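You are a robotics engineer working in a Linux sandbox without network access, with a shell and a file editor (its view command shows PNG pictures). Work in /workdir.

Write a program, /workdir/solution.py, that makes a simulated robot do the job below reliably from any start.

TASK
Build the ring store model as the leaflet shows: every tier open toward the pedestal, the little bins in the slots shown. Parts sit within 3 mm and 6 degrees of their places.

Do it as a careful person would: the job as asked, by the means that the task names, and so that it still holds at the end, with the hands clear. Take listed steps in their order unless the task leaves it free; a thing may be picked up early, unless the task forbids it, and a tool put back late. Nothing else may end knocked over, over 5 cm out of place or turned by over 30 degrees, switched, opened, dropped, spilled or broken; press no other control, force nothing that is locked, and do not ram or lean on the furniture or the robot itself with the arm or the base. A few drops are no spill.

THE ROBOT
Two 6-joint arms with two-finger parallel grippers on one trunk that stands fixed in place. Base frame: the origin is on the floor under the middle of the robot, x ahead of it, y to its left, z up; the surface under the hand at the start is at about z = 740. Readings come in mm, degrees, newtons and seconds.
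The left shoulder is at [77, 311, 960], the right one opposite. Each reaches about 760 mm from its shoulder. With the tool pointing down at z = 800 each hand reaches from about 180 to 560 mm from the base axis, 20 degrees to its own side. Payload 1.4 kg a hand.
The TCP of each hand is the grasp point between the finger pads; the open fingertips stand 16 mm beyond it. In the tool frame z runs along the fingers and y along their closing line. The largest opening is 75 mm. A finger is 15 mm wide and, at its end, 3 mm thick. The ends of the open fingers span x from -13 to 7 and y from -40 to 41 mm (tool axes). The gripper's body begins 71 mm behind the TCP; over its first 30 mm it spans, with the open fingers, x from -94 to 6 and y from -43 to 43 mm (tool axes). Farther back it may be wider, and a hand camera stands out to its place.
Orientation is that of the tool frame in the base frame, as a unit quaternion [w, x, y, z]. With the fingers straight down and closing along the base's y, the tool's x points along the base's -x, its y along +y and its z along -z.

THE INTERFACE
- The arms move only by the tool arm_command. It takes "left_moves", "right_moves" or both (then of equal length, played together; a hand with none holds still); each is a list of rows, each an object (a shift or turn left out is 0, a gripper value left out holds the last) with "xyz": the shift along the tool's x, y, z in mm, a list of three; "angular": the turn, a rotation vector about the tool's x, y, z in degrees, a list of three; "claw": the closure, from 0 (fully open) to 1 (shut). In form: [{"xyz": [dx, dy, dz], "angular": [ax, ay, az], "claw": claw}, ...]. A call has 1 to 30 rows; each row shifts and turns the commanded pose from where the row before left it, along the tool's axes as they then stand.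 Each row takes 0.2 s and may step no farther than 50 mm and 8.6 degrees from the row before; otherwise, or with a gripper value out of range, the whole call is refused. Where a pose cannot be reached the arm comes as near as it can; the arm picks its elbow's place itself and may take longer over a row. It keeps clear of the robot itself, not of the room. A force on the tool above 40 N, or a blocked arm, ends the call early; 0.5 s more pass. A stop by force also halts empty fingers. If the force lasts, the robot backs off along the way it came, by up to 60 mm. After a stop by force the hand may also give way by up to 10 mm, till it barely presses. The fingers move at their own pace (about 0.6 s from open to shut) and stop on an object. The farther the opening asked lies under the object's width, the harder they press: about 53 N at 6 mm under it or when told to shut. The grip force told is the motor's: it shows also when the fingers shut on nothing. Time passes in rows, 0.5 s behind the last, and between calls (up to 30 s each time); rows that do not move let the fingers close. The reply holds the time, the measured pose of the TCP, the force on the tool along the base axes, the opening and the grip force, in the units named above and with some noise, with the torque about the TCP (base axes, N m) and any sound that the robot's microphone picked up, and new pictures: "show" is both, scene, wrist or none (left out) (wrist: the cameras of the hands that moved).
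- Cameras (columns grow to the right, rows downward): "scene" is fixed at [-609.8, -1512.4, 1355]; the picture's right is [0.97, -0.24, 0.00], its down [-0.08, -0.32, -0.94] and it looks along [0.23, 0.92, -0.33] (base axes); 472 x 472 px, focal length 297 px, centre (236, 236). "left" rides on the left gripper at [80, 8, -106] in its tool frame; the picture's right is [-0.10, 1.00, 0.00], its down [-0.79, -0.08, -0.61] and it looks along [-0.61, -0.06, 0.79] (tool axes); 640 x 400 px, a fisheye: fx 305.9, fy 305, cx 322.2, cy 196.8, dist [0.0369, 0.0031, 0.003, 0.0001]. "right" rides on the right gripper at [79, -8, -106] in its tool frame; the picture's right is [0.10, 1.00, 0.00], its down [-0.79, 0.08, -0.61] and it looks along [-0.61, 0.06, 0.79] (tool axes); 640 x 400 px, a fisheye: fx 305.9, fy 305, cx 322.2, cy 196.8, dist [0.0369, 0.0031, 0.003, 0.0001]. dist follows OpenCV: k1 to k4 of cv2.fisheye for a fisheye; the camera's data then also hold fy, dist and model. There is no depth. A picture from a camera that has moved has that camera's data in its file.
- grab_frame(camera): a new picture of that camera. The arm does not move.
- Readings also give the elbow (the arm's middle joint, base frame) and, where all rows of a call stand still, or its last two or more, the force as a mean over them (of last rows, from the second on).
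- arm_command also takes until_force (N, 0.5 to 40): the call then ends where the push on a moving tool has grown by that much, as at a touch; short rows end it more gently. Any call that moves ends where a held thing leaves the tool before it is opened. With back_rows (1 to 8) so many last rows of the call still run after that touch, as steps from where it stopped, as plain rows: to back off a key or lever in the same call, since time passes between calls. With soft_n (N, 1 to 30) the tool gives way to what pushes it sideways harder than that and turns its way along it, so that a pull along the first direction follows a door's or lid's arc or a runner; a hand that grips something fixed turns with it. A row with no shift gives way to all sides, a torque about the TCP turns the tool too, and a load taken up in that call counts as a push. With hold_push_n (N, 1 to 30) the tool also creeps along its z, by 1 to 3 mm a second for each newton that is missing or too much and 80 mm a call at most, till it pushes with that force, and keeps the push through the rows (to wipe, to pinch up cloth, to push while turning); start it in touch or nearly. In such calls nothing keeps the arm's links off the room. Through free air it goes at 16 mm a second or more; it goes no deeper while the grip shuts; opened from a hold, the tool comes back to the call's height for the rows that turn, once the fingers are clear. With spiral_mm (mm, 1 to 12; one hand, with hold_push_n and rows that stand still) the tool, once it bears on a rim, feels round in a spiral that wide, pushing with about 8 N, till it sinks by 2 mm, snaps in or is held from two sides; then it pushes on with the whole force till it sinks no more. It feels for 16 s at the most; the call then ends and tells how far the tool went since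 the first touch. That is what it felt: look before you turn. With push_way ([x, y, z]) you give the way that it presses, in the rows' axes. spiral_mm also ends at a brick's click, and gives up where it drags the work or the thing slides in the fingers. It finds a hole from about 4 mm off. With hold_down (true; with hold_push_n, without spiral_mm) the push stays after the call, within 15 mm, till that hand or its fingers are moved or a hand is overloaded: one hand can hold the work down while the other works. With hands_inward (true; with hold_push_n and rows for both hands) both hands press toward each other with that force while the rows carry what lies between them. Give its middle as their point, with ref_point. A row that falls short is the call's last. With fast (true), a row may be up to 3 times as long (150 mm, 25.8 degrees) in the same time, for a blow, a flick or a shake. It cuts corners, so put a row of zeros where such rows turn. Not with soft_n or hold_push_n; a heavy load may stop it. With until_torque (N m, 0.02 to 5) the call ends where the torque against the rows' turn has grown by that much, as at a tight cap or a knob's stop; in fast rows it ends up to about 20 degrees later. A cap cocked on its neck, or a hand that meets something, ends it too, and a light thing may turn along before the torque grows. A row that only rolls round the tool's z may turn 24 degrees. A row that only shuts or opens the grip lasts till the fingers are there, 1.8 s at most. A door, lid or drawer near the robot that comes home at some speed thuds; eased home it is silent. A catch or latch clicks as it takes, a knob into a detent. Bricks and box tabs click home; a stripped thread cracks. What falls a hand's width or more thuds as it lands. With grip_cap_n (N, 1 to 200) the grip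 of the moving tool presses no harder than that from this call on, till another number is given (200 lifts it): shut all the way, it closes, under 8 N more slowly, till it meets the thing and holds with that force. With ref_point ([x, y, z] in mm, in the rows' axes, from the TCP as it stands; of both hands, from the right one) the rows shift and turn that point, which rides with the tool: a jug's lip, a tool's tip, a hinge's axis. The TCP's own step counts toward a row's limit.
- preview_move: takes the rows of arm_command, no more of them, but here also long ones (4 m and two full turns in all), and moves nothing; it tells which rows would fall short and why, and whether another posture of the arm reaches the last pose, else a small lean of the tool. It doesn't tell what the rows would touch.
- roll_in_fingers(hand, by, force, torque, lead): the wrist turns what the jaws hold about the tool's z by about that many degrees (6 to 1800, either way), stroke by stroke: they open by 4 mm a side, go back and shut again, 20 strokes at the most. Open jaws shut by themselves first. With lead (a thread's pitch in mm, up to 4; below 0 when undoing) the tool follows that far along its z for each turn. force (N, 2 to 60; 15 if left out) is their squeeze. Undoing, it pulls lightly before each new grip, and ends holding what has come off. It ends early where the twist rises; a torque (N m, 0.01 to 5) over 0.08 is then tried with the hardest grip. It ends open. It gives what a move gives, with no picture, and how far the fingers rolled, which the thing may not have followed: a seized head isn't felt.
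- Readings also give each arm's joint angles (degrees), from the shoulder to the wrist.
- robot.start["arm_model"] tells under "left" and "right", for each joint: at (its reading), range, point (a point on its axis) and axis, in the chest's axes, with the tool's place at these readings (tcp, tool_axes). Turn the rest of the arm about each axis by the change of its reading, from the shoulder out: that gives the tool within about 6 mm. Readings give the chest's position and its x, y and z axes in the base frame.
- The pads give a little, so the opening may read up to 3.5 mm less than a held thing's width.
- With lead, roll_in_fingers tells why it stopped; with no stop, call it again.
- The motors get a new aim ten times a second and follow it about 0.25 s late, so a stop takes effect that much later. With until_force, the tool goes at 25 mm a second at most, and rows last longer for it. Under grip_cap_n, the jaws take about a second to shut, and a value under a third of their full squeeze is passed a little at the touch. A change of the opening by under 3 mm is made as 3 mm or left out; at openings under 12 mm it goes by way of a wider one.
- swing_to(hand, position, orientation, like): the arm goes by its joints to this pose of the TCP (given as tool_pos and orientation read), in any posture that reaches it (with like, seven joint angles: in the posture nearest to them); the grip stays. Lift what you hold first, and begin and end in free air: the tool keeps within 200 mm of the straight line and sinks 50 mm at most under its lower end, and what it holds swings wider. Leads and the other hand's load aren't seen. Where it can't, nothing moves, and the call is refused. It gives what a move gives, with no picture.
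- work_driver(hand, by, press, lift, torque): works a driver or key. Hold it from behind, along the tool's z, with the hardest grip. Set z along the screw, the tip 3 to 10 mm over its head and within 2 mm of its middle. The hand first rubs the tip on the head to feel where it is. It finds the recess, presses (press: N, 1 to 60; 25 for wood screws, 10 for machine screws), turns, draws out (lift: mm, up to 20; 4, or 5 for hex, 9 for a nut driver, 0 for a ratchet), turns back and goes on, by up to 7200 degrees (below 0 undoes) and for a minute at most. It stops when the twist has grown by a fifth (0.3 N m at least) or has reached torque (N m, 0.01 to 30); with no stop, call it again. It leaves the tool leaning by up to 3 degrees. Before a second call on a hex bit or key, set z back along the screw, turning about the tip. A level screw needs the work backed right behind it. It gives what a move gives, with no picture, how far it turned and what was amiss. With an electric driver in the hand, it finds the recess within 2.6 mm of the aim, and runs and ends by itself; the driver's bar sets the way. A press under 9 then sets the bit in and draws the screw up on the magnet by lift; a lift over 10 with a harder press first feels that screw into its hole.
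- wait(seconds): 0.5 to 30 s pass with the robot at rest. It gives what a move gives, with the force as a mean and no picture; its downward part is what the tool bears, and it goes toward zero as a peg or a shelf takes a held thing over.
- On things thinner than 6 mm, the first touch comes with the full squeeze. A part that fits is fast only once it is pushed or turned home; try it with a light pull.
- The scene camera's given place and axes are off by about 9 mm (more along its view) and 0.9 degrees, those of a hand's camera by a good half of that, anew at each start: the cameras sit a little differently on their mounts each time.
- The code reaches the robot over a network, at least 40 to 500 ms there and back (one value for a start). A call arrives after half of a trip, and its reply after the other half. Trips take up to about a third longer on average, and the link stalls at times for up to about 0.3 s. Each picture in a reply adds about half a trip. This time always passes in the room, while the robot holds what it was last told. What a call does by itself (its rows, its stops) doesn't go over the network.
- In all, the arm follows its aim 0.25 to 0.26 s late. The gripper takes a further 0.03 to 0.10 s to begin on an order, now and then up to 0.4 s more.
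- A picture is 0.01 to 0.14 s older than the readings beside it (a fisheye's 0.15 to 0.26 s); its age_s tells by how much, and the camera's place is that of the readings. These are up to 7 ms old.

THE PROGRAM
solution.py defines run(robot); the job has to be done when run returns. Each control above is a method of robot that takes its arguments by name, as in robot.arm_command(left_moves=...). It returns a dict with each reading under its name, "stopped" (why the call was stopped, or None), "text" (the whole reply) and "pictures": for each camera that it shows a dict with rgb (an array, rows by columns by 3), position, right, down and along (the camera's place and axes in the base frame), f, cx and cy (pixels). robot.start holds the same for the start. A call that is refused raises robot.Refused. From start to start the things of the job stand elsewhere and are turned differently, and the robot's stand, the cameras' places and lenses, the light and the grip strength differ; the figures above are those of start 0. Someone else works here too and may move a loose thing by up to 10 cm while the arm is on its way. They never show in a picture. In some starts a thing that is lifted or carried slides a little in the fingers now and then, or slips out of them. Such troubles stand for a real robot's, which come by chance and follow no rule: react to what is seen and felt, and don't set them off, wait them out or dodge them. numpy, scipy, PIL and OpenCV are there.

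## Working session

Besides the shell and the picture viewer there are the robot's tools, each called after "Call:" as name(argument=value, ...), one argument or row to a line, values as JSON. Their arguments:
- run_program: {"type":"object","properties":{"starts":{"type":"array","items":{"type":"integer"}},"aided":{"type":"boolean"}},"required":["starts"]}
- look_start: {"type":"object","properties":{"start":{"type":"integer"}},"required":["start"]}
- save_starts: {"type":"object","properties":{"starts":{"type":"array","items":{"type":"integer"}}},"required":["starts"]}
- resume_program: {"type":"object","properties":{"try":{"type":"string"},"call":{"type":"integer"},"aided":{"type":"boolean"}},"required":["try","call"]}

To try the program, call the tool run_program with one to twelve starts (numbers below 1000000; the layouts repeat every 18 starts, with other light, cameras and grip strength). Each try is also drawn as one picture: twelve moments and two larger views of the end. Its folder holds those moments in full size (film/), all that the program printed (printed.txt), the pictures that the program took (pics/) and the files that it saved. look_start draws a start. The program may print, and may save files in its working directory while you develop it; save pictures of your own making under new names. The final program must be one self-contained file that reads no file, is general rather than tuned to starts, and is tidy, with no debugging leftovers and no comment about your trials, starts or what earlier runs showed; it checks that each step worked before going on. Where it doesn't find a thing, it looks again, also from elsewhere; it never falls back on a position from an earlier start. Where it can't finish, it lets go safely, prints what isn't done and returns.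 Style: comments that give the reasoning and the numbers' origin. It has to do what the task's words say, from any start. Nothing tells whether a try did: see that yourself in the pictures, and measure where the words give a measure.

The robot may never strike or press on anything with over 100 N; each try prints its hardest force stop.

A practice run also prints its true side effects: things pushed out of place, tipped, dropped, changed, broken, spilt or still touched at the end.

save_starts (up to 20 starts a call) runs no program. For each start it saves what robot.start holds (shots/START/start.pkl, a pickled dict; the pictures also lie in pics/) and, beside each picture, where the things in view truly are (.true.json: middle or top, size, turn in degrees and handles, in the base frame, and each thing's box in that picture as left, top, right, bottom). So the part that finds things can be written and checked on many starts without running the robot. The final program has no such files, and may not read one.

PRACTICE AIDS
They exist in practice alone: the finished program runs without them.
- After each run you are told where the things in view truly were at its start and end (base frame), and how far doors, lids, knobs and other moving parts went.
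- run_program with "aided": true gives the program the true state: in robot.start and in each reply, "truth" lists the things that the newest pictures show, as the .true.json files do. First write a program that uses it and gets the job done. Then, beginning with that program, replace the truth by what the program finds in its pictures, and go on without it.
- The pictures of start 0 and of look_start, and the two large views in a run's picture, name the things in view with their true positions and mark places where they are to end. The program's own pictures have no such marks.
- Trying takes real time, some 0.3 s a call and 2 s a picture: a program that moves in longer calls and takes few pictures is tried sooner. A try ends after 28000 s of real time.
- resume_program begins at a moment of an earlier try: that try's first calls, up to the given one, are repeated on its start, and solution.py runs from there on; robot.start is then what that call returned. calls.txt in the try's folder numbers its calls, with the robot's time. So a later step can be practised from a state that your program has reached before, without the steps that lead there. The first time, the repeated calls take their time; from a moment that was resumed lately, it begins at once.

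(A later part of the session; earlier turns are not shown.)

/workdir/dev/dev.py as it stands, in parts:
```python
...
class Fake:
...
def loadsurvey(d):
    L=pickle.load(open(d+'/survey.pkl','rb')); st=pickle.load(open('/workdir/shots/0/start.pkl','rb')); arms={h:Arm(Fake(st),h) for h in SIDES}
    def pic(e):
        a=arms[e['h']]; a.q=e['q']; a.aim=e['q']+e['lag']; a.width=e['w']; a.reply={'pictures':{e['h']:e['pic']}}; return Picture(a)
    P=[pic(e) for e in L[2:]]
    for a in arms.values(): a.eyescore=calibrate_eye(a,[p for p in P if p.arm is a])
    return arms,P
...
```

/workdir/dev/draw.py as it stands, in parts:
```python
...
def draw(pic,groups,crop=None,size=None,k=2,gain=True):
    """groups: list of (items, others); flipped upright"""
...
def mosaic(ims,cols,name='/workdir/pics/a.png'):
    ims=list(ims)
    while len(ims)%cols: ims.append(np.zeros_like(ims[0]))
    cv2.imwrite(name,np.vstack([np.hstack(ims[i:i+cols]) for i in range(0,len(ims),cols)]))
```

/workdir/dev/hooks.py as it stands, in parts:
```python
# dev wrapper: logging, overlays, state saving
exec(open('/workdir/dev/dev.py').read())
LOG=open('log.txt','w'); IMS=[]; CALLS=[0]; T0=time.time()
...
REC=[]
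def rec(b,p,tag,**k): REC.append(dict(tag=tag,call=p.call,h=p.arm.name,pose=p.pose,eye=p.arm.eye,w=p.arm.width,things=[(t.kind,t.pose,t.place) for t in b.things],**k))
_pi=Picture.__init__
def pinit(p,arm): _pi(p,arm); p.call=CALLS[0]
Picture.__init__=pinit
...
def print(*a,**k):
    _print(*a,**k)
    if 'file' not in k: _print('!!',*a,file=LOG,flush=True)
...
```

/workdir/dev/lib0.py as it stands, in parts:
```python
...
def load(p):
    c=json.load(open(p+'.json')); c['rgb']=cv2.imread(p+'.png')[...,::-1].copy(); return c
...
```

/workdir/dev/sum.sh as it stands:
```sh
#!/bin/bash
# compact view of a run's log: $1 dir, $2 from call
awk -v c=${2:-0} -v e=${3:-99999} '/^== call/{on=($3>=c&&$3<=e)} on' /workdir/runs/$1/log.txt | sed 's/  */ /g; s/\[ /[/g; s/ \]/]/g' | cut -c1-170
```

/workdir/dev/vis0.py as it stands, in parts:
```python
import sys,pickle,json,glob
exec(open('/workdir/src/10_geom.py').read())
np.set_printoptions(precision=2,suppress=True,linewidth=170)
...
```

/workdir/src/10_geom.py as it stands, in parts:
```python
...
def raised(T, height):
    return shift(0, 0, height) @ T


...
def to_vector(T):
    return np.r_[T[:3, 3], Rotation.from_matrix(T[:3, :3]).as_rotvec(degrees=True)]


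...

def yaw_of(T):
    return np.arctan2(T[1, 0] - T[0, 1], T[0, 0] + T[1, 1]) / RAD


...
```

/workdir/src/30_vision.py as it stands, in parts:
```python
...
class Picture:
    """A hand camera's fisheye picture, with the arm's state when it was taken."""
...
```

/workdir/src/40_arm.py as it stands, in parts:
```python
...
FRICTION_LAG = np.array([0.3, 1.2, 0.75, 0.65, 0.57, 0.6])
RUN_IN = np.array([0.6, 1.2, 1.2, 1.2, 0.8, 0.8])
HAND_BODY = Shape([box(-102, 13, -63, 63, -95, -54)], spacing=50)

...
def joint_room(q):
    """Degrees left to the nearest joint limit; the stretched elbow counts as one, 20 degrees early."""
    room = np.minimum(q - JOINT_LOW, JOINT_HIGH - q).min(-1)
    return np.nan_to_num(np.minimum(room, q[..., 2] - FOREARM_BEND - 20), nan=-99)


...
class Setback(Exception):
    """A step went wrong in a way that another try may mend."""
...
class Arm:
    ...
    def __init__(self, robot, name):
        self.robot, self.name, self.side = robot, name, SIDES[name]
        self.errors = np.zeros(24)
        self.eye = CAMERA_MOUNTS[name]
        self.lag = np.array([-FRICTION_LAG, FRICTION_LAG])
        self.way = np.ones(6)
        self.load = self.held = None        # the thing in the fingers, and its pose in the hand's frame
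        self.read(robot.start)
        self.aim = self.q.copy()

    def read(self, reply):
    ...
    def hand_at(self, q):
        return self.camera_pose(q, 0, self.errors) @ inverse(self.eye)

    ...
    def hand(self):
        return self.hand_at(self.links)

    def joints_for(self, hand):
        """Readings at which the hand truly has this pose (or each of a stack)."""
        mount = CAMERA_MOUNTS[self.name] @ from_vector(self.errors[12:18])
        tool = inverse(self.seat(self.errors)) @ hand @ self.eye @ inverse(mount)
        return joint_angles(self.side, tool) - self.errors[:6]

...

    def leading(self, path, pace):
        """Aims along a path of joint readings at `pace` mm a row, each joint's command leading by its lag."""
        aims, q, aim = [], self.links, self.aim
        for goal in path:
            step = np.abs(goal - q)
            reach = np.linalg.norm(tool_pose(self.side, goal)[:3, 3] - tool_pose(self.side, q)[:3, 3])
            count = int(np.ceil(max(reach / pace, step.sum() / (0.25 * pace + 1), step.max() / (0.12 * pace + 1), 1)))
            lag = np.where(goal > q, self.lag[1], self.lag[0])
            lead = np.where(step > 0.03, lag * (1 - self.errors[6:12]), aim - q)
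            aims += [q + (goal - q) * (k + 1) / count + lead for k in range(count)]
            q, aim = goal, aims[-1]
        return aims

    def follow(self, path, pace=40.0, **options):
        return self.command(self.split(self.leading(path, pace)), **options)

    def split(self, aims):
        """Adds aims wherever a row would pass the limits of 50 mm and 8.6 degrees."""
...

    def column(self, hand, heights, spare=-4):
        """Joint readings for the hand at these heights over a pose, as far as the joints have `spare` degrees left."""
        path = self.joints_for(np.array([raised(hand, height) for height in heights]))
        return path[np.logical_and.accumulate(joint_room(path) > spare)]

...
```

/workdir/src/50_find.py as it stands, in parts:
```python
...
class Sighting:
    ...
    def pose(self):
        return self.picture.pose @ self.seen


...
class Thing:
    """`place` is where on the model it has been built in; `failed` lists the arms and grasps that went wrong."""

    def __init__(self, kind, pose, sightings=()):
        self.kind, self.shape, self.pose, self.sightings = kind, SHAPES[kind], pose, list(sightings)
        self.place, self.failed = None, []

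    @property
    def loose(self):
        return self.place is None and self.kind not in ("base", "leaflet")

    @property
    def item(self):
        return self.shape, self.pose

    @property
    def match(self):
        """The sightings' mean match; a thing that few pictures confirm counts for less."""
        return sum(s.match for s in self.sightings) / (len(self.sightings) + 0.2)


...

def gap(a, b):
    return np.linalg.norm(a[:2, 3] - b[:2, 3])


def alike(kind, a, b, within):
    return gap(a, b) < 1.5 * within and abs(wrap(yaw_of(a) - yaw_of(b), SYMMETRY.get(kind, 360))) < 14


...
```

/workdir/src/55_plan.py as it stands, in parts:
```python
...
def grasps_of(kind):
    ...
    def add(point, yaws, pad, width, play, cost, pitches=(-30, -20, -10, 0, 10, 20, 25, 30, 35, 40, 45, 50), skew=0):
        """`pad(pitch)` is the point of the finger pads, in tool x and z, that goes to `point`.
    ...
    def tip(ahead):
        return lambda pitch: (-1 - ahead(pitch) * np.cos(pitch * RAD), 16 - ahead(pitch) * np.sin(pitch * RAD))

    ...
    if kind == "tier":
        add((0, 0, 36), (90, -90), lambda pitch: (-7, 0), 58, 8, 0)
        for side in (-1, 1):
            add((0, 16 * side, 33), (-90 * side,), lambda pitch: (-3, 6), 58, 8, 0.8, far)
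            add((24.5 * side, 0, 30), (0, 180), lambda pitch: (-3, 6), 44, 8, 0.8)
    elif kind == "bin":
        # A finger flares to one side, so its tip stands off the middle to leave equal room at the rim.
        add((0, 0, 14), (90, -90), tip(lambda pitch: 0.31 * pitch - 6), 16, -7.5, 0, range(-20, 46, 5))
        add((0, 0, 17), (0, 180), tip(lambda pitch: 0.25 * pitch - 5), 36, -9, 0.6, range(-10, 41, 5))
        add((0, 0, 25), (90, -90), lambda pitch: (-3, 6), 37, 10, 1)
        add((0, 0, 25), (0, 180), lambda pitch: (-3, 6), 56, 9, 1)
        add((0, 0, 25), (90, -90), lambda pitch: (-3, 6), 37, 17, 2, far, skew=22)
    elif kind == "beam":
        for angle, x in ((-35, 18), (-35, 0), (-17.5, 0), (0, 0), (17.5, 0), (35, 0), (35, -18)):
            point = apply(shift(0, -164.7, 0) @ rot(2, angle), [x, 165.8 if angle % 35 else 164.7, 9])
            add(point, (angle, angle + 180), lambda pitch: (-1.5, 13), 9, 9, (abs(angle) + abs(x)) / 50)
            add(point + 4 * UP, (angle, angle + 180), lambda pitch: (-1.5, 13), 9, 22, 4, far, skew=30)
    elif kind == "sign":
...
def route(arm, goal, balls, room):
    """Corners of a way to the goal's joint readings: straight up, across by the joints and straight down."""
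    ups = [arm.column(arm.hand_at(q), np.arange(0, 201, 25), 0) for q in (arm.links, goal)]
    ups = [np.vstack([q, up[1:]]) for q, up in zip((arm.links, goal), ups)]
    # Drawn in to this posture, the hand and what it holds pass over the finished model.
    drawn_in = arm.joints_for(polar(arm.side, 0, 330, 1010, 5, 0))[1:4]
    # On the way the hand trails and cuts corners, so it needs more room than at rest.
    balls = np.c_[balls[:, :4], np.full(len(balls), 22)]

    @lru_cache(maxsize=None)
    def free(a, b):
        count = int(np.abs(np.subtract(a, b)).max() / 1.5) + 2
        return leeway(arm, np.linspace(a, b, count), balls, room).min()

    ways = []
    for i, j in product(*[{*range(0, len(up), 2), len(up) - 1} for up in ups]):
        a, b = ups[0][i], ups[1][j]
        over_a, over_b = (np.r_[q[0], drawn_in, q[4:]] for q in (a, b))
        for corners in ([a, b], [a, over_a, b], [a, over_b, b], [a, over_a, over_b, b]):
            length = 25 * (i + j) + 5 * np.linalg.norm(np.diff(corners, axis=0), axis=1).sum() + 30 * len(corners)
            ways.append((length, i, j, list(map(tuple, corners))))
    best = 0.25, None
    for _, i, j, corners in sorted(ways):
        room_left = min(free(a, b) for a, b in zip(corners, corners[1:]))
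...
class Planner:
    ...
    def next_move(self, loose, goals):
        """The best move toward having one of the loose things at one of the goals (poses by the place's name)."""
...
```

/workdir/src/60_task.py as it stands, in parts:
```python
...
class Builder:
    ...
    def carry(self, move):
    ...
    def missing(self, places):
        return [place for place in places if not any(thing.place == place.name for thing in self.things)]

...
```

View /workdir/runs/023_start0/m/460.jpg

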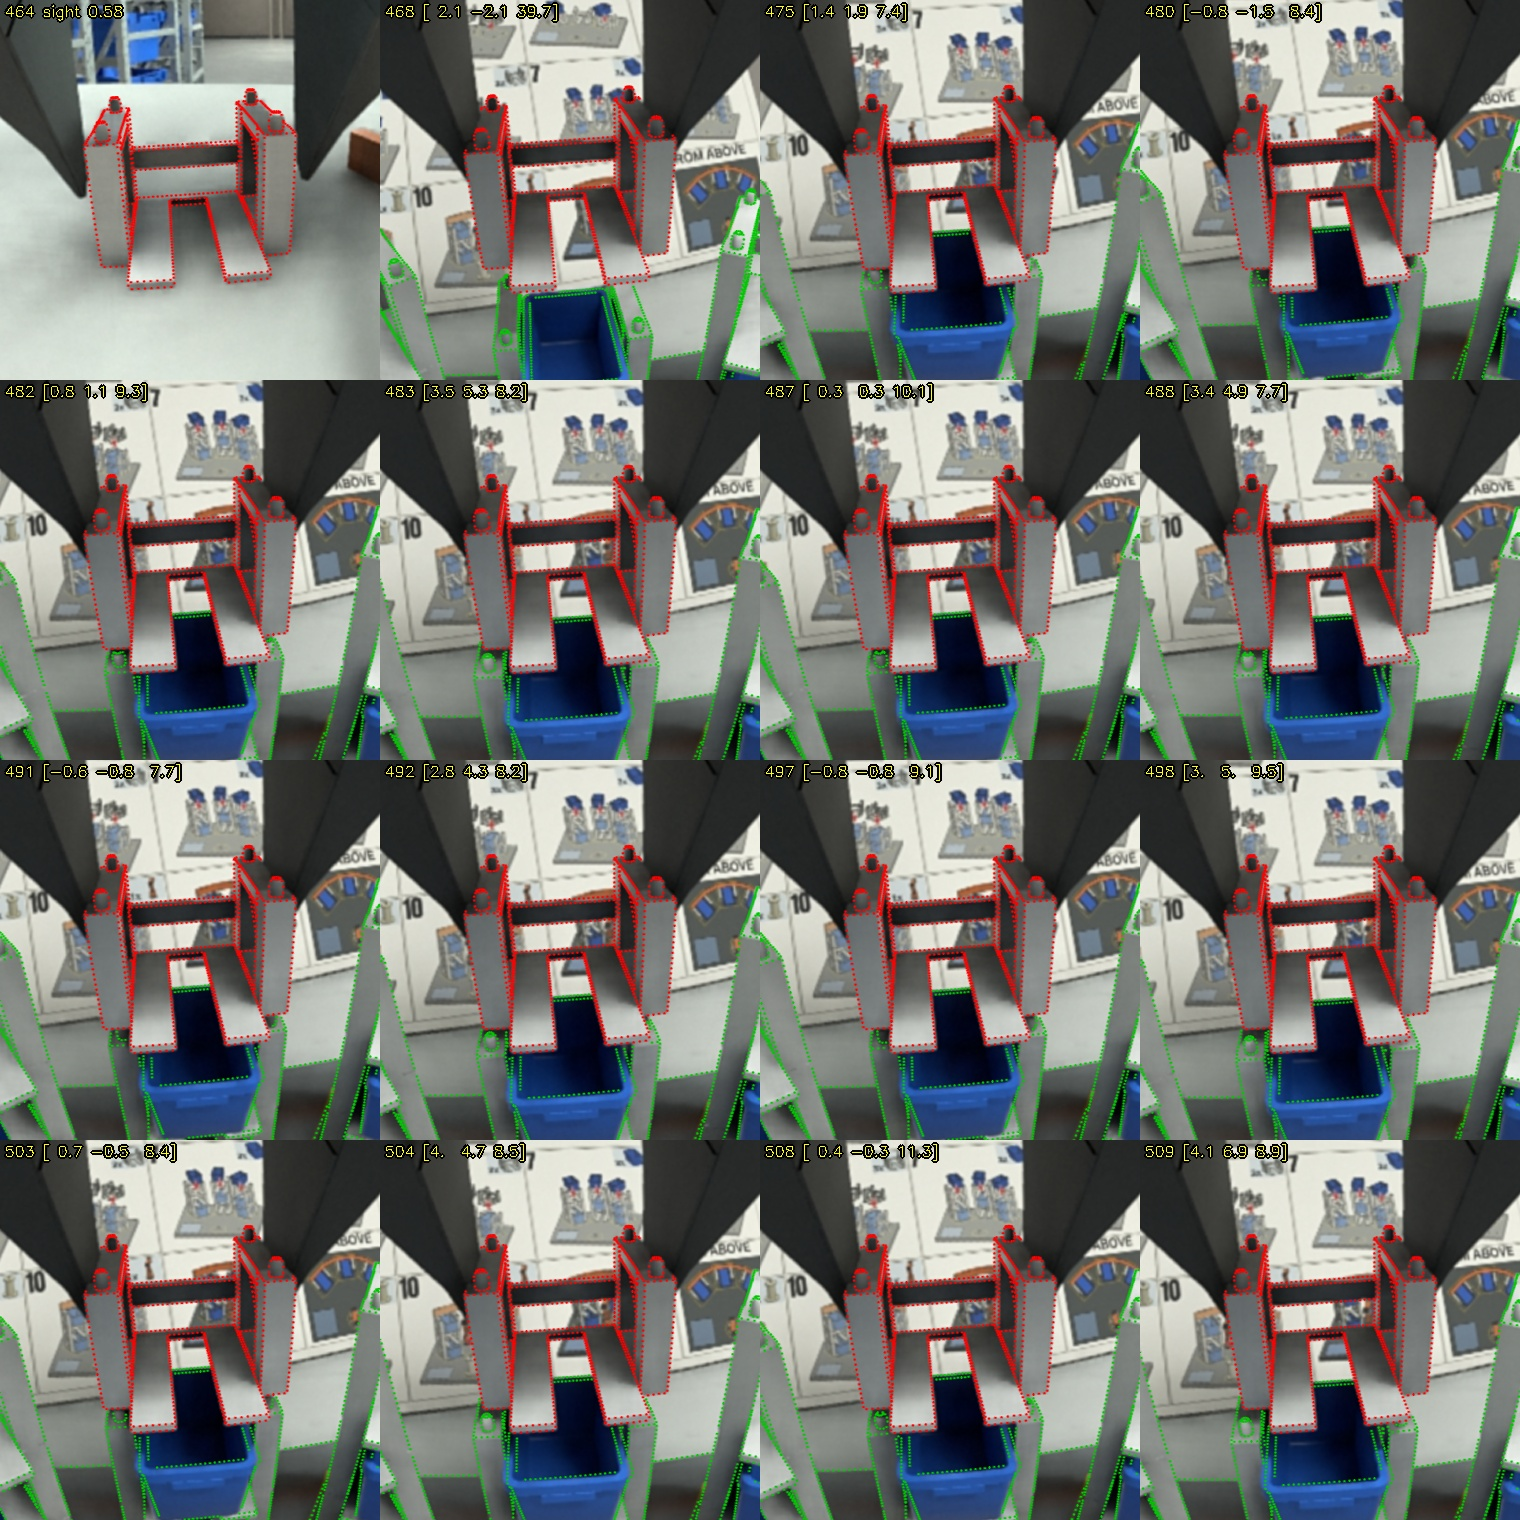

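```bash
cd /workdir && ls runs/023_start0/ runs/023_start0/m; sed -n '460,512p' runs/023_start0/calls.txt | cut -c1-160 | head -8; cat dev/draw.py
```

```text
runs/023_start0/:
calls.txt
film
film.png
log.txt
m
pics
printed.txt
rec.pkl
solution.py
st

runs/023_start0/m:
024.jpg
045.jpg
068.jpg
107.jpg
134.jpg
150.jpg
157.jpg
174.jpg
189.jpg
200.jpg
244.jpg
256.jpg
310.jpg
336.jpg
362.jpg
382.jpg
394.jpg
411.jpg
449.jpg
460.jpg
460 1358.6 s arm_command
461 1365.8 s arm_command
462 1369.2 s arm_command
463 1373.9 s arm_command
464 1375.3 s arm_command
465 1377.7 s arm_command
466 1379.3 s arm_command
467 1386.6 s arm_command
np.set_printoptions(precision=2,suppress=True,linewidth=170)
def draw(pic,groups,crop=None,size=None,k=2,gain=True):
    """groups: list of (items, others); flipped upright"""
    if crop is None: crop=(0,0,640,400)
    if isinstance(crop,str):
        a=np.vstack([pic.project(apply(T,sh.corners)) for sh,T in groups[0][0]]); c=(a.min(0)+a.max(0))/2; h=int((a.max(0)-a.min(0)).max()/2*float(crop)+8); crop=(int(c[0])-h,int(c[1])-h,int(c[0])+h,int(c[1])+h)
    if size: k=size/(crop[2]-crop[0])
    w,h=int(round((crop[2]-crop[0])*k)),int(round((crop[3]-crop[1])*k))
    M=np.array([[-k,0,k*crop[2]],[0,-k,k*crop[3]]],float)
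    im=cv2.warpAffine(pic.rgb[...,::-1].copy(),M,(w,h),flags=cv2.INTER_CUBIC)
    im=np.clip(im*(235/max(np.percentile(im,99),1) if gain else 1),0,255).astype(np.uint8)
    for j,(items,others) in enumerate(groups):
        if not items: continue
        for p in Edges(pic,items,others).pixels@M[:,:2].T+M[:,2]: cv2.circle(im,(int(p[0]*16),int(p[1]*16)),10,[(0,0,255),(0,200,0),(255,0,255),(0,255,255)][j%4],-1,cv2.LINE_AA,4)
    return im
def label(im,t):
    cv2.putText(im,t,(4,16),0,.5,(0,0,0),3); cv2.putText(im,t,(4,16),0,.5,(0,255,255),1); return im
def mosaic(ims,cols,name='/workdir/pics/a.png'):
    ims=list(ims)
    while len(ims)%cols: ims.append(np.zeros_like(ims[0]))
    cv2.imwrite(name,np.vstack([np.hstack(ims[i:i+cols]) for i in range(0,len(ims),cols)]))
```

```bash
cd /workdir && cat >> dev/hooks.py <<'E'
TRACE=[]
_cmd=Arm.command
def command(a,aims,opening=None,look=False,**k):
    e=dict(call=CALLS[0]+1,h=a.name,q0=a.q.copy(),aim0=a.aim.copy(),aims=np.array(aims),lag=a.lag.copy(),way=a.way.copy(),share=a.errors[6:12].copy(),load=a.load and a.load.kind,by=sys._getframe(1).f_code.co_name); TRACE.append(e)
    try: return _cmd(a,aims,opening,look,**k)
    finally: e.update(q=a.q.copy(),f=a.force.copy(),w=a.width)
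Arm.command=command
_dev_run=dev_run
def dev_run(*a,**k):
    _dev_run(*a,**k); pickle.dump(TRACE,open('trace.pkl','wb'))
E
cat > solution.py <<'E'
exec(open('/workdir/dev/hooks.py').read())
def then(b):
    step=[s for s in b.steps if b.missing(s)][0]
    loose=[t for t in b.things if t.loose and t.kind==step[0].kind]
    m=b.planner.next_move(loose,{p.name:b.base.pose@p.pose for p in b.missing(step)})
    b.carry(m)
def run(robot): dev_run(robot,'/workdir/runs/023_start0/st/460.pkl',then)
E
```

```text
(no output)
```

Call:
resume_program(
  try="023_start0",
  call=460,
)

```text
start 0: the program ran to its end; ended at 1425 s after 22 calls; force stops 0; side effects: none; picture: runs/024_start0/film.png
truly, at the start (base frame, mm): model base middle [478.0, 46.0, 751.0], turned -88.0 degrees; rack tier middle [290.0, 257.0, 762.0], turned -37.0 degrees; rack tier middle [384.0, 250.0, 762.0], turned 79.0 degrees; rack tier middle [295.0, 474.0, 762.0], turned 49.0 degrees; model bin middle [372.0, -393.0, 755.0], turned 97.0 degrees; model bin middle [334.0, -502.0, 755.0], turned 62.0 degrees; rack tier middle [294.0, 128.0, 762.0], turned -18.0 degrees; rack tier middle [465.0, 392.0, 762.0], turned -52.0 degrees; rack tier middle [331.0, 359.0, 762.0], turned 65.0 degrees; model bin middle [296.0, -402.0, 755.0], turned 144.0 degrees; model bin middle [420.0, -152.0, 755.0], turned -94.0 degrees; rack tier middle [482.0, 266.0, 762.0], turned 157.0 degrees; rack tier middle [683.0, 404.0, 762.0], turned 115.0 degrees; rack tier middle [414.0, 516.0, 762.0], turned 163.0 degrees; model bin middle [310.0, -110.0, 755.0], turned 70.0 degrees; model bin middle [513.0, -181.0, 755.0], turned -66.0 degrees
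truly, at the end (base frame, mm): model base middle [478.0, 46.0, 751.0], turned -88.0 degrees; rack tier middle [519.0, 129.0, 776.0], turned -53.0 degrees; rack tier middle [520.0, 128.0, 854.0], turned -53.0 degrees; rack tier middle [519.0, 129.0, 815.0], turned -53.0 degrees; model bin middle [523.0, -32.0, 811.0], turned 58.0 degrees; model bin middle [334.0, -502.0, 755.0], turned 62.0 degrees; rack tier middle [525.0, -33.0, 776.0], turned -122.0 degrees; rack tier middle [548.0, 49.0, 776.0], turned -88.0 degrees; rack tier middle [548.0, 49.0, 815.0], turned -88.0 degrees; model bin middle [291.0, -402.0, 755.0], turned 146.0 degrees; model bin middle [524.0, -30.0, 772.0], turned -122.0 degrees; rack tier middle [526.0, -33.0, 854.0], turned -122.0 degrees; rack tier middle [548.0, 49.0, 854.0], turned -88.0 degrees; rack tier middle [525.0, -33.0, 815.0], turned -122.0 degrees; model bin middle [517.0, 127.0, 772.0], turned 128.0 degrees; model bin middle [513.0, -181.0, 755.0], turned -66.0 degrees
calls 482 real 502 missing ['bin 3 of the left tower', 'bin 3 of the middle tower', 'bin 3 of the right tower']
```

```bash
cd /workdir && dev/sum.sh 024_start0 0; cat > dev/tr.py <<'E'
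import pickle,sys,numpy as np
np.set_printoptions(precision=2,suppress=True,linewidth=200,floatmode='fixed')
T=pickle.load(open(f'/workdir/runs/{sys.argv[1]}/trace.pkl','rb')); a,b=int(sys.argv[2]),int(sys.argv[3])
for e in T:
    if a<=e['call']<=b: print(e['call'],e['by'][:7],len(e['aims']),'q',e['q'].round(1),'dq',e['q']-e['q0'],'lag',e['aims'][-1]-e['q'],'f',e['f'].round().astype(int))
print('share',e['share'],'lag',e['lag'])
E
python dev/tr.py 024_start0 467 482
```

```text
== call 460 real 471 tier [499. 380. 15.] Lw58y90p35 cost 0.7 -> tier 3 of the middle tower
 sight 0.56 moved [2.2 -4.7 0.5 0.3]
 sight 0.59 moved [0.2 -0.6 1.2 0.]
 grip 0 56.8 16.2
 468 rel [2.2 -1. 42.3 3.9 -0.2 -0.9] site [3.3 -2.3 0.1] 0.72 load 0.62 [-0.4 -1.6 -3.8] f [8. -5. 3.]
 475 rel [2.6 -0.6 7. 0.2 -0.2 0.2] site [2.1 -1.5 0.3] 0.71 load 0.62 [-0. -0.1 0.] f [10. -6. 1.]
 479 rel [-0.6 0.5 7.5 0.2 0.1 0.1] site [2.1 -1.8 0.4] 0.71 load 0.63 [-0. 0. -0.] f [11. -5. 0.]
 480 rel [-0.1 0.7 0.1 0.3 -0. 0.1] site [2.8 -1.5 0.8] 0.72 load 0.63 [-0. 0. 0.1] f [-4. 3. 2.]
 grip 74 73.6 0.1
 sits True [0.8 -0.1 0.4] [0.1 0.6 -0.1 0.3] site 0.72
!! calls 482 real 502 missing ['bin 3 of the left tower', 'bin 3 of the middle tower', 'bin 3 of the right tower']
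467 follow 35 q [ 30.10  52.10  50.80  50.70 107.40  22.10] dq [ 34.02  -4.19 -17.00 -20.01 -17.41 -80.20] lag [-0.42 -0.26 -0.51 -0.17 -0.84 -0.51] f [ 8 -5  3]
469 run_in 15 q [ 29.70  57.10  47.00  53.30 106.10  23.50] dq [-0.42  5.01 -3.75  2.66 -1.29  1.39] lag [ 0.01 -0.25 -0.84 -0.31  0.77  0.70] f [ 8 -4  0]
470 run_in 8 q [ 29.70  58.00  46.70  52.80 106.40  23.50] dq [-0.01  0.86 -0.35 -0.54  0.31  0.00] lag [-0.06 -0.54 -1.23  0.23  0.46  0.69] f [ 6 -2  0]
471 run_in 8 q [ 29.50  58.00  46.10  53.30 106.20  23.30] dq [-0.15  0.06 -0.56  0.51 -0.22 -0.20] lag [-0.00 -0.54 -1.23  0.09  0.44  0.87] f [ 8 -4  0]
472 run_in 7 q [ 29.60  58.30  45.60  54.20 106.20  23.70] dq [ 0.03  0.24 -0.53  0.91  0.02  0.39] lag [-0.02 -0.76 -0.93 -0.76  0.30  0.61] f [ 2 -1 -2]
473 run_in 7 q [ 29.50  58.40  45.30  53.30 105.80  23.40] dq [-0.03  0.13 -0.29 -0.91 -0.42 -0.29] lag [-0.00 -1.01 -0.53 -0.40  0.59  0.75] f [ 7 -4  0]
474 run_in 7 q [ 29.50  58.20  46.00  52.90 105.80  23.40] dq [ 0.01 -0.21  0.69 -0.40 -0.00  0.00] lag [-0.00 -1.00 -0.89  0.02  0.74  0.80] f [10 -6  0]
475 line_up 1 q [ 29.60  58.20  46.00  52.90 105.80  23.40] dq [ 0.02 -0.00  0.00  0.01  0.02 -0.01] lag [-0.03 -1.00 -0.89  0.01  0.72  0.81] f [10 -6  1]
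476 run_in 8 q [ 29.40  58.30  45.20  53.50 105.70  23.00] dq [-0.19  0.10 -0.77  0.64 -0.10 -0.40] lag [-0.04 -1.01 -0.61 -0.13  0.66  0.73] f [ 9 -5  0]
477 run_in 7 q [ 29.40  58.50  44.90  54.40 105.80  23.10] dq [ 0.01  0.18 -0.33  0.87  0.10  0.10] lag [-0.09 -1.23 -0.13 -0.98  0.58  0.60] f [ 6 -2  0]
478 run_in 7 q [ 29.30  58.20  45.80  53.20 106.00  23.00] dq [-0.08 -0.32  0.90 -1.15  0.19 -0.09] lag [-0.08 -1.06 -0.63 -0.40  0.33  0.57] f [11 -6  1]
479 line_up 1 q [ 29.30  58.10  46.00  53.00 106.00  23.00] dq [ 0.01 -0.06  0.25 -0.20  0.00 -0.01] lag [-0.09 -1.00 -0.88 -0.20  0.33  0.58] f [11 -5  0]
480 follow 5 q [ 29.40  58.20  47.60  51.20 106.00  23.10] dq [ 0.05  0.14  1.58 -1.86  0.01  0.10] lag [-0.14  1.53  0.14 -1.03  0.32  0.49] f [-4  3  2]
481 grip 1 q [ 29.40  58.10  48.40  50.10 106.10  23.10] dq [ 0.02 -0.14  0.81 -1.06  0.10 -0.00] lag [-0.16  1.68 -0.67  0.04  0.23  0.49] f [-2  2  1]
482 follow 12 q [ 29.40  60.20  39.40  59.50 106.00  23.00] dq [-0.02  2.10 -9.03  9.36 -0.09 -0.10] lag [-0.18  0.11 -3.32  2.24  0.30  0.55] f [-4  3 -3]
share [-0.67 -0.00 -0.17 -0.14 -0.22 -0.31] lag [[-0.30 -1.09 -0.75 -0.50 -0.57 -0.60]
 [-0.08  1.50 -0.52  0.65  0.44  0.61]]
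```

```bash
cd /workdir && python - <<'E'
import cv2,numpy as np
a=[cv2.imread(f'runs/023_start0/m/{n}.jpg')[:380] for n in ('134','150','394')]
cv2.imwrite('pics/a.png',cv2.resize(np.vstack(a),None,fx=.8,fy=.8,interpolation=cv2.INTER_AREA))
E
```

```text
(no output)
```

View /workdir/pics/a.png

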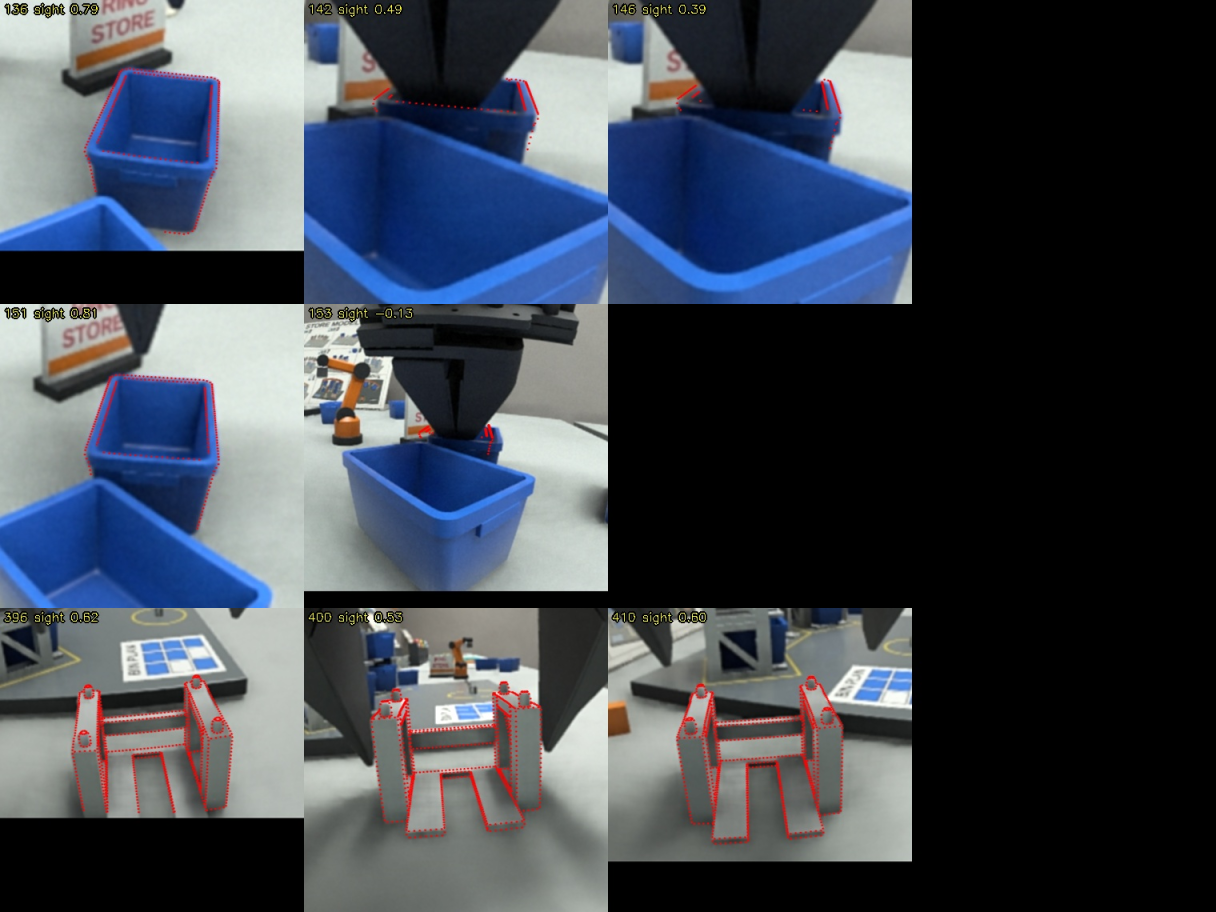

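```bash
cd /workdir && cat > dev/replay.py <<'E'
exec(open('/workdir/dev/dev.py').read())
from PIL import Image
_st=pickle.load(open('/workdir/shots/0/start.pkl','rb'))
def recs(d): return pickle.load(open(f'/workdir/runs/{d}/rec.pkl','rb'))
def repic(d,e):
    f=f"/workdir/runs/{d}/pics/{e['call']:03d}_{e['h']}"
    j=json.load(open(f+'.json')); a=Arm(Fake(_st),e['h']); a.eye=e['eye']; a.width=e['w']
    a.reply={'pictures':{e['h']:dict(j,rgb=np.array(Image.open(f+'.png').convert('RGB')))}}
    p=Picture(a); p.pose=e['pose']; return p
E
python - <<'E'
exec(open('/workdir/dev/replay.py').read())
d='023_start0'
for e in recs(d):
    if 401<=e['call']<=409:
        print(e['call'],e['tag'])
        if e['tag']=='load':
            p=repic(d,e); k=e['things'][e['i']][0]
            print(to_vector(e['held']@inverse(e['old'])))
            mosaic([draw(p,[([(SHAPES[k],p.hand@e[x])],[])],'1.8',450) for x in('old','held')],2); break
E
```

```text
404 loadTraceback (most recent call last):
  File "<stdin>", line 7, in <module>
  File "<string>", line 7, in repic
FileNotFoundError: [Errno 2] No such file or directory: '/workdir/runs/023_start0/pics/404_left.json'
```

View /workdir/pics/a.png

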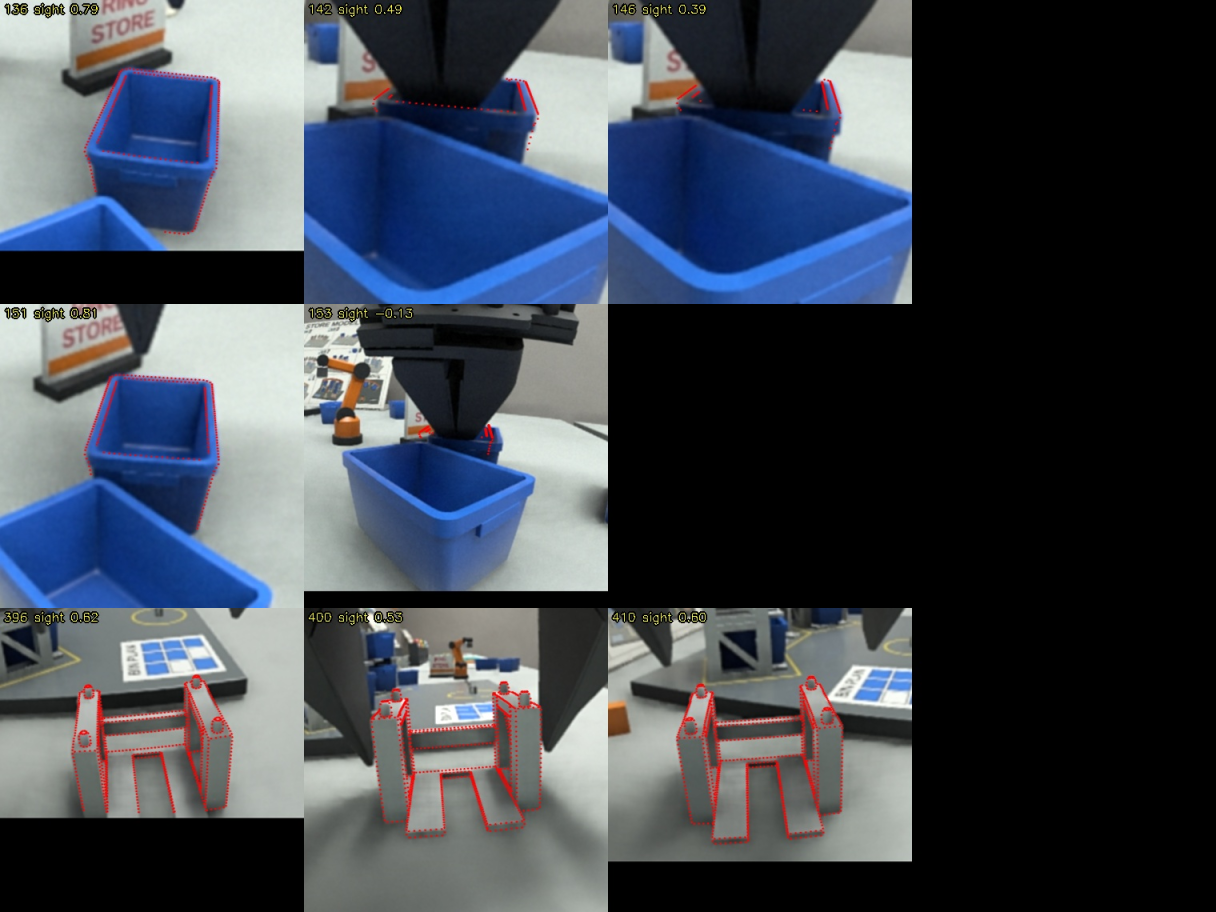

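```bash
cd /workdir && ls runs/023_start0/pics | wc -l; ls runs/023_start0/pics | tail -5; ls runs/023_start0/pics | sed -n '40,48p'; cat runs/023_start0/pics/$(ls runs/023_start0/pics | grep json | tail -1); du -sh runs; df -h /workdir | tail -1
```

```text
394
560_left.png
564_left.json
564_left.png
566_left.json
566_left.png
028_right.png
030_right.json
030_right.png
031_right.json
031_right.png
033_right.json
033_right.png
036_left.json
036_left.png
{"position": [441.5, 58.9, 922.1], "right": [0.1154, 0.9876, 0.1062], "down": [0.3997, -0.1441, 0.9052], "along": [0.9093, -0.0619, -0.4114], "f": 305.9, "cx": 322.2, "cy": 196.8, "fy": 305.0, "dist": [0.0369, 0.0031, 0.003, 0.0001], "model": "fisheye", "age_s": 0.218}750M	runs
/dev/vda        252G  2.3G   79G   3% /
```

```bash
cd /workdir && python - <<'E'
import re
s=open('dev/hooks.py').read()
s=s.replace("def pinit(p,arm): _pi(p,arm); p.call=CALLS[0]","def pinit(p,arm): _pi(p,arm); p.call=CALLS[0]; p.given=[round(float(x),1) for x in arm.reply['pictures'][arm.name]['position']]; p.width=arm.width")
s=s.replace("call=p.call,h=","call=p.call,given=p.given,h=")
open('dev/hooks.py','w').write(s)
s=open('dev/replay.py').read()
s=s.replace('''    f=f"/workdir/runs/{d}/pics/{e['call']:03d}_{e['h']}"
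''','''    f=min(index(d),key=lambda x:np.linalg.norm(x[1]-(e.get('given') or e['pose'][:3,3]))+(0 if 'given' in e else .5*abs(x[2]-e['call']*1.11)))[0]
''').replace("def repic","""@lru_cache(None)
def index(d): return [(f[:-5],np.array(json.load(open(f))['position']),int(os.path.basename(f).split('_')[0])) for f in glob.glob(f'/workdir/runs/{d}/pics/*t.json')]
def repic""")
open('dev/replay.py','w').write(s)
E
python - <<'E'
exec(open('/workdir/dev/replay.py').read())
d='023_start0'
for e in recs(d):
    if 401<=e['call']<=409:
        if e['tag']=='load':
            p=repic(d,e); k=e['things'][e['i']][0]
            print(to_vector(e['held']@inverse(e['old'])))
            mosaic([draw(p,[([(SHAPES[k],p.hand@e[x])],[])],'1.8',450) for x in('old','held')],2); break
E
```

```text
[-1.07 -0.19  1.39 -0.05 -0.67  0.53]
```

View /workdir/pics/a.png

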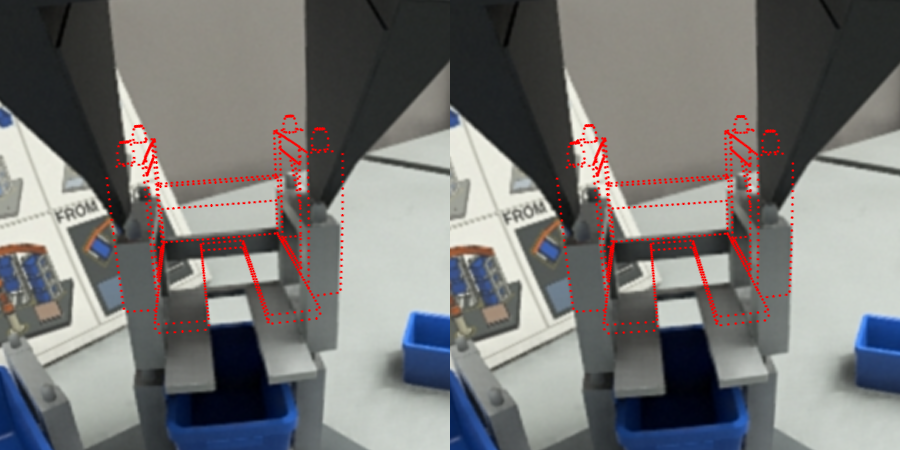

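```bash
cd /workdir && python - <<'E'
import json,glob
j=json.load(open(glob.glob('shots/0/pics/*.true.json')[0])); print(j.keys(), j['things'][0])
s=open('src/40_arm.py').read()
i=s.index('    def column(')
s=s[:i]+'''    def sunk(self, q, depth):
        """Joint readings at which the shoulder alone has taken the hand down by so many mm."""
        return q + SHOULDER * depth / (self.hand_at(q) - self.hand_at(q + SHOULDER))[2, 3]

    def column(self, hand, rise, step):
        """Joint readings from a hand pose straight up; where the arm's reach ends, the shoulder alone goes on."""
        heights, step = np.linspace(0, rise, int(np.ceil(rise / step)) + 1, retstep=True)
        path = self.joints_for(np.array([raised(hand, height) for height in heights]))
        if joint_room(path[0]) < -8:
            raise Setback(f"the {self.name} arm does not reach there")
        straight = np.logical_and.accumulate(joint_room(path) > 0).sum()
        for i in range(max(straight, 1), len(path)):
            path[i] = self.sunk(path[i - 1], -step)
        return path

    def lift(self, rise, **options):
        return self.follow(self.column(self.hand, rise, 8)[1:], 8, **options)

    def run_in(self, goal, rise, **options):
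        """Comes down to a pose from `rise` mm above it.

        Friction makes a joint's resting place depend on the side it came from, so
        every joint is first taken back far enough to arrive from a known side.
        """
        path = self.column(goal, rise, 4)[::-1]
        travel = path[-1] - path[0]
        self.way = np.where(np.abs(travel) > 0.25, np.sign(travel), self.way)
        self.way[1] = 1     # the shoulder always arrives sinking, so that going back lifts the hand
        back = self.way * np.maximum(RUN_IN - self.way * travel, 0)
        path -= back * np.linspace(1, -0.5, len(path)).clip(0)[:, None]
        aims = self.leading([path[0]], 15.0)[:-1] + [path[0] + self.lead(-self.way)] * 2
        return self.command(self.split(aims + list(path + self.lead(self.way))), **options)

    def line_up(self, goal, rise, within):
        """Runs in to a pose in free air until the joint readings put the hand within so many mm of it sideways."""
        for attempt in range(6):
            self.run_in(goal, 14 if attempt else rise)
            # The joints stick and slip, so that a later reading counts only in part.
            self.sag += (0.5 if attempt else 0.8) * (self.aim - self.q - self.sag - self.way * FRICTION_LAG)
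            high = self.hand[2, 3] - goal[2, 3]
            aside = gap(self.hand_at(self.sunk(self.links, high)), goal)
            if aside < within * (1 + attempt / 6) and abs(high) < 4:
                return

    def go_on(self, step, rows, **options):
        """Moves the joints on from a run-in. They keep their lead, so those that stand still are not jolted."""
        return self.command(self.split([self.aim + step * (k + 1) / rows for k in range(rows)]), **options)

    def lower(self, depth, **options):
        """Goes straight down from a run-in, as nearly as the shoulder can without turning back."""
        step = self.joints_for(raised(self.hand, -depth)) - self.links
        step[1] = max(step[1], 0)
        step *= depth / (self.hand - self.hand_at(self.links + step))[2, 3]
        return self.go_on(step, int(depth / 5) + 1, **options)

    def sink(self, depth, **options):
        """Goes down from a run-in by the shoulder alone: along an arc, but one that friction cannot alter."""
        return self.go_on(self.sunk(self.links, depth) - self.links, int(depth / 3) + 1, **options)
'''
s=s.replace('''        self.lag = np.array([-FRICTION_LAG, FRICTION_LAG])
        self.way = np.ones(6)
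        self.load = self.held = None        # the thing in the fingers, and its pose in the hand's frame
''','''        self.sag = np.zeros(6)      # the part of each joint's lag that is the same both ways
        self.way = np.ones(6)       # the direction in which each joint ended the last run-in
        self.load = self.grasp = self.held = None       # the thing in the fingers, and its pose in the hand's frame
''')
s=s.replace('''    def leading(self''','''    def lead(self, way):
        """How far ahead of each link its joint must be commanded to keep it moving this way."""
        return (self.sag + way * FRICTION_LAG) * (1 - self.errors[6:12])

    def leading(self''')
s=s.replace('''            lag = np.where(goal > q, self.lag[1], self.lag[0])
            lead = np.where(step > 0.03, lag * (1 - self.errors[6:12]), aim - q)
''','''            lead = np.where(step > 0.03, self.lead(np.sign(goal - q)), aim - q)
''')
s=s.replace('''RUN_IN = np.array([0.6, 1.2, 1.2, 1.2, 0.8, 0.8])
''','''RUN_IN = np.array([0.6, 1.2, 1.2, 1.2, 0.8, 0.8])       # degrees of travel after which a joint slides steadily
SHOULDER = np.eye(6)[1]
''')
open('src/40_arm.py','w').write(s)

s=open('src/50_find.py').read()
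g=s[s.index('def gap('):s.index('def alike(')]
s=s.replace(g,'')
s=s.replace('''    """`place` is where on the model it has been built in; `failed` lists the arms and grasps that went wrong."""
''','''    """A part, the base or the leaflet.

    `place` is where on the model it has been built in; `failed` lists the arms
    and grasps that went wrong; `lost` says that it has to be looked for again.
    """
''').replace("self.place, self.failed = None, []","self.place, self.failed, self.lost = None, [], False")
open('src/50_find.py','w').write(s)
s=open('src/10_geom.py').read()
s=s.replace('def yaw_of(',g+'def yaw_of(')
open('src/10_geom.py','w').write(s)

s=open('src/55_plan.py').read()
s=s.replace('''    ups = [arm.column(arm.hand_at(q), np.arange(0, 201, 25), 0) for q in (arm.links, goal)]
    ups = [np.vstack([q, up[1:]]) for q, up in zip((arm.links, goal), ups)]
''','''    ups = [arm.column(arm.hand_at(q), 200, 25) for q in (arm.links, goal)]
''')
s=s.replace("product(*[{*range(0, len(up), 2), len(up) - 1} for up in ups])","product((0, 1, 2, 4, 6, 8), repeat=2)")
s=s.replace('''        add((0, 0, 17), (0, 180), tip(lambda pitch: 0.25 * pitch - 5), 36, -9, 0.6, range(-10, 41, 5))
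''','')
open('src/55_plan.py','w').write(s)
E
cat dev/tplan.py; python dev/tplan.py 0 2 3 2>&1 | tail -12 | cut -c1-900
```

```text
dict_keys(['time_s', 'things']) {'name': 'model base', 'centre': [478.0, 46.0, 751.0], 'size': [280.0, 220.0, 22.0], 'yaw': -88.0, 'tilt': 0, 'foot_top_z': [740.0, 762.0], 'box': [320, 229, 376, 247]}
exec(open('/workdir/dev/dev.py').read())
STEPS=leaflet_steps([[1,0,1],[0,1,1],[1,1,1]])
def gname(m):
    H=m.grasp.hand; return f"{m.arm.name[0].upper()}w{m.grasp.width}y{wrap(yaw_of(H@rot(1,180))):.0f}p{np.arcsin(-H[2,0])/RAD:.0f}{'' if np.allclose(H,m.grasp.pick) else 'S'}{'o' if m.thing.kind=='bin' and m.grasp.entry>m.grasp.width else ''}"
for s in map(int,sys.argv[1:]):
    st=pickle.load(open('/workdir/shots/0/start.pkl','rb')); arms=[Arm(Fake(st),h) for h in SIDES]
    things=[Thing(k,T) for k,T in pickle.load(open(f'/workdir/dev/lay{s}.pkl','rb'))]; base=things[0]; loose=things[2:]; pl=Planner(arms,things,[Thing(p.kind,base.pose@p.pose) for st in STEPS for p in st]); t=time.time(); out=[]
    for k in range(5):
        m=pl.rescue()
        if not m: break
        out.append(f'RESCUE {m.thing.kind} {m.thing.pose[:2,3].round()}>{m.goal[:2,3]} {gname(m)}'); m.thing.pose=m.goal
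    for places in STEPS:
        kind=places[0].kind; goals={p.name:base.pose@p.pose for p in places}; tries=0
        while goals:
            m=pl.next_move([x for x in loose if x.kind==kind],goals); tries+=1
            if not np.isfinite(m.cost) or tries>8:
                x=[x for x in loose if x.kind==kind][0]; n=next(iter(goals))
                out.append(f"\n  !!FAIL {kind} at {x.pose[:2,3]} {yaw_of(x.pose):.0f} pick {pl.picks(x).min():.1f} place {pl.places(kind,goals[n])[0].min():.1f}\n"); m=Move(0,x,None,None,goals[n],n)
            elif m.cost>1.9 or m.place is None: out.append(f"{'>' if m.place is None else ''}{m.thing.kind[:2]}:{gname(m)}={m.cost:.1f}")
            m.thing.pose=m.goal
            if m.place is not None: loose.remove(m.thing); m.thing.place=m.place; del goals[m.place]
    print(s,f'{time.time()-t:.0f}s',' '.join(out))
0 14s >ti:Lw58y-90p10=1.3 >ti:Lw58y-90p10=1.4 >ti:Lw58y-90p40=2.4 bi:Rw16y-90p35=2.2 >bi:Rw16y-90p10=1.8 >fi:Rw18y-90p10=1.1
2 13s RESCUE tier [ 229. -249.]>[ 290. -460.] Rw44y0p-10 >ti:Lw58y-90p10=1.3 >be:Lw9y-180p-20=3.8
Traceback (most recent call last):
  File "/workdir/dev/tplan.py", line 7, in <module>
    things=[Thing(k,T) for k,T in pickle.load(open(f'/workdir/dev/lay{s}.pkl','rb'))]; base=things[0]; loose=things[2:]; pl=Planner(arms,things,[Thing(p.kind,base.pose@p.pose) for st in STEPS for p in st]); t=time.time(); out=[]
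                                              ~~~~^^^^^^^^^^^^^^^^^^^^^^^^^^^^^^^^^
FileNotFoundError: [Errno 2] No such file or directory: '/workdir/dev/lay3.pkl'
```

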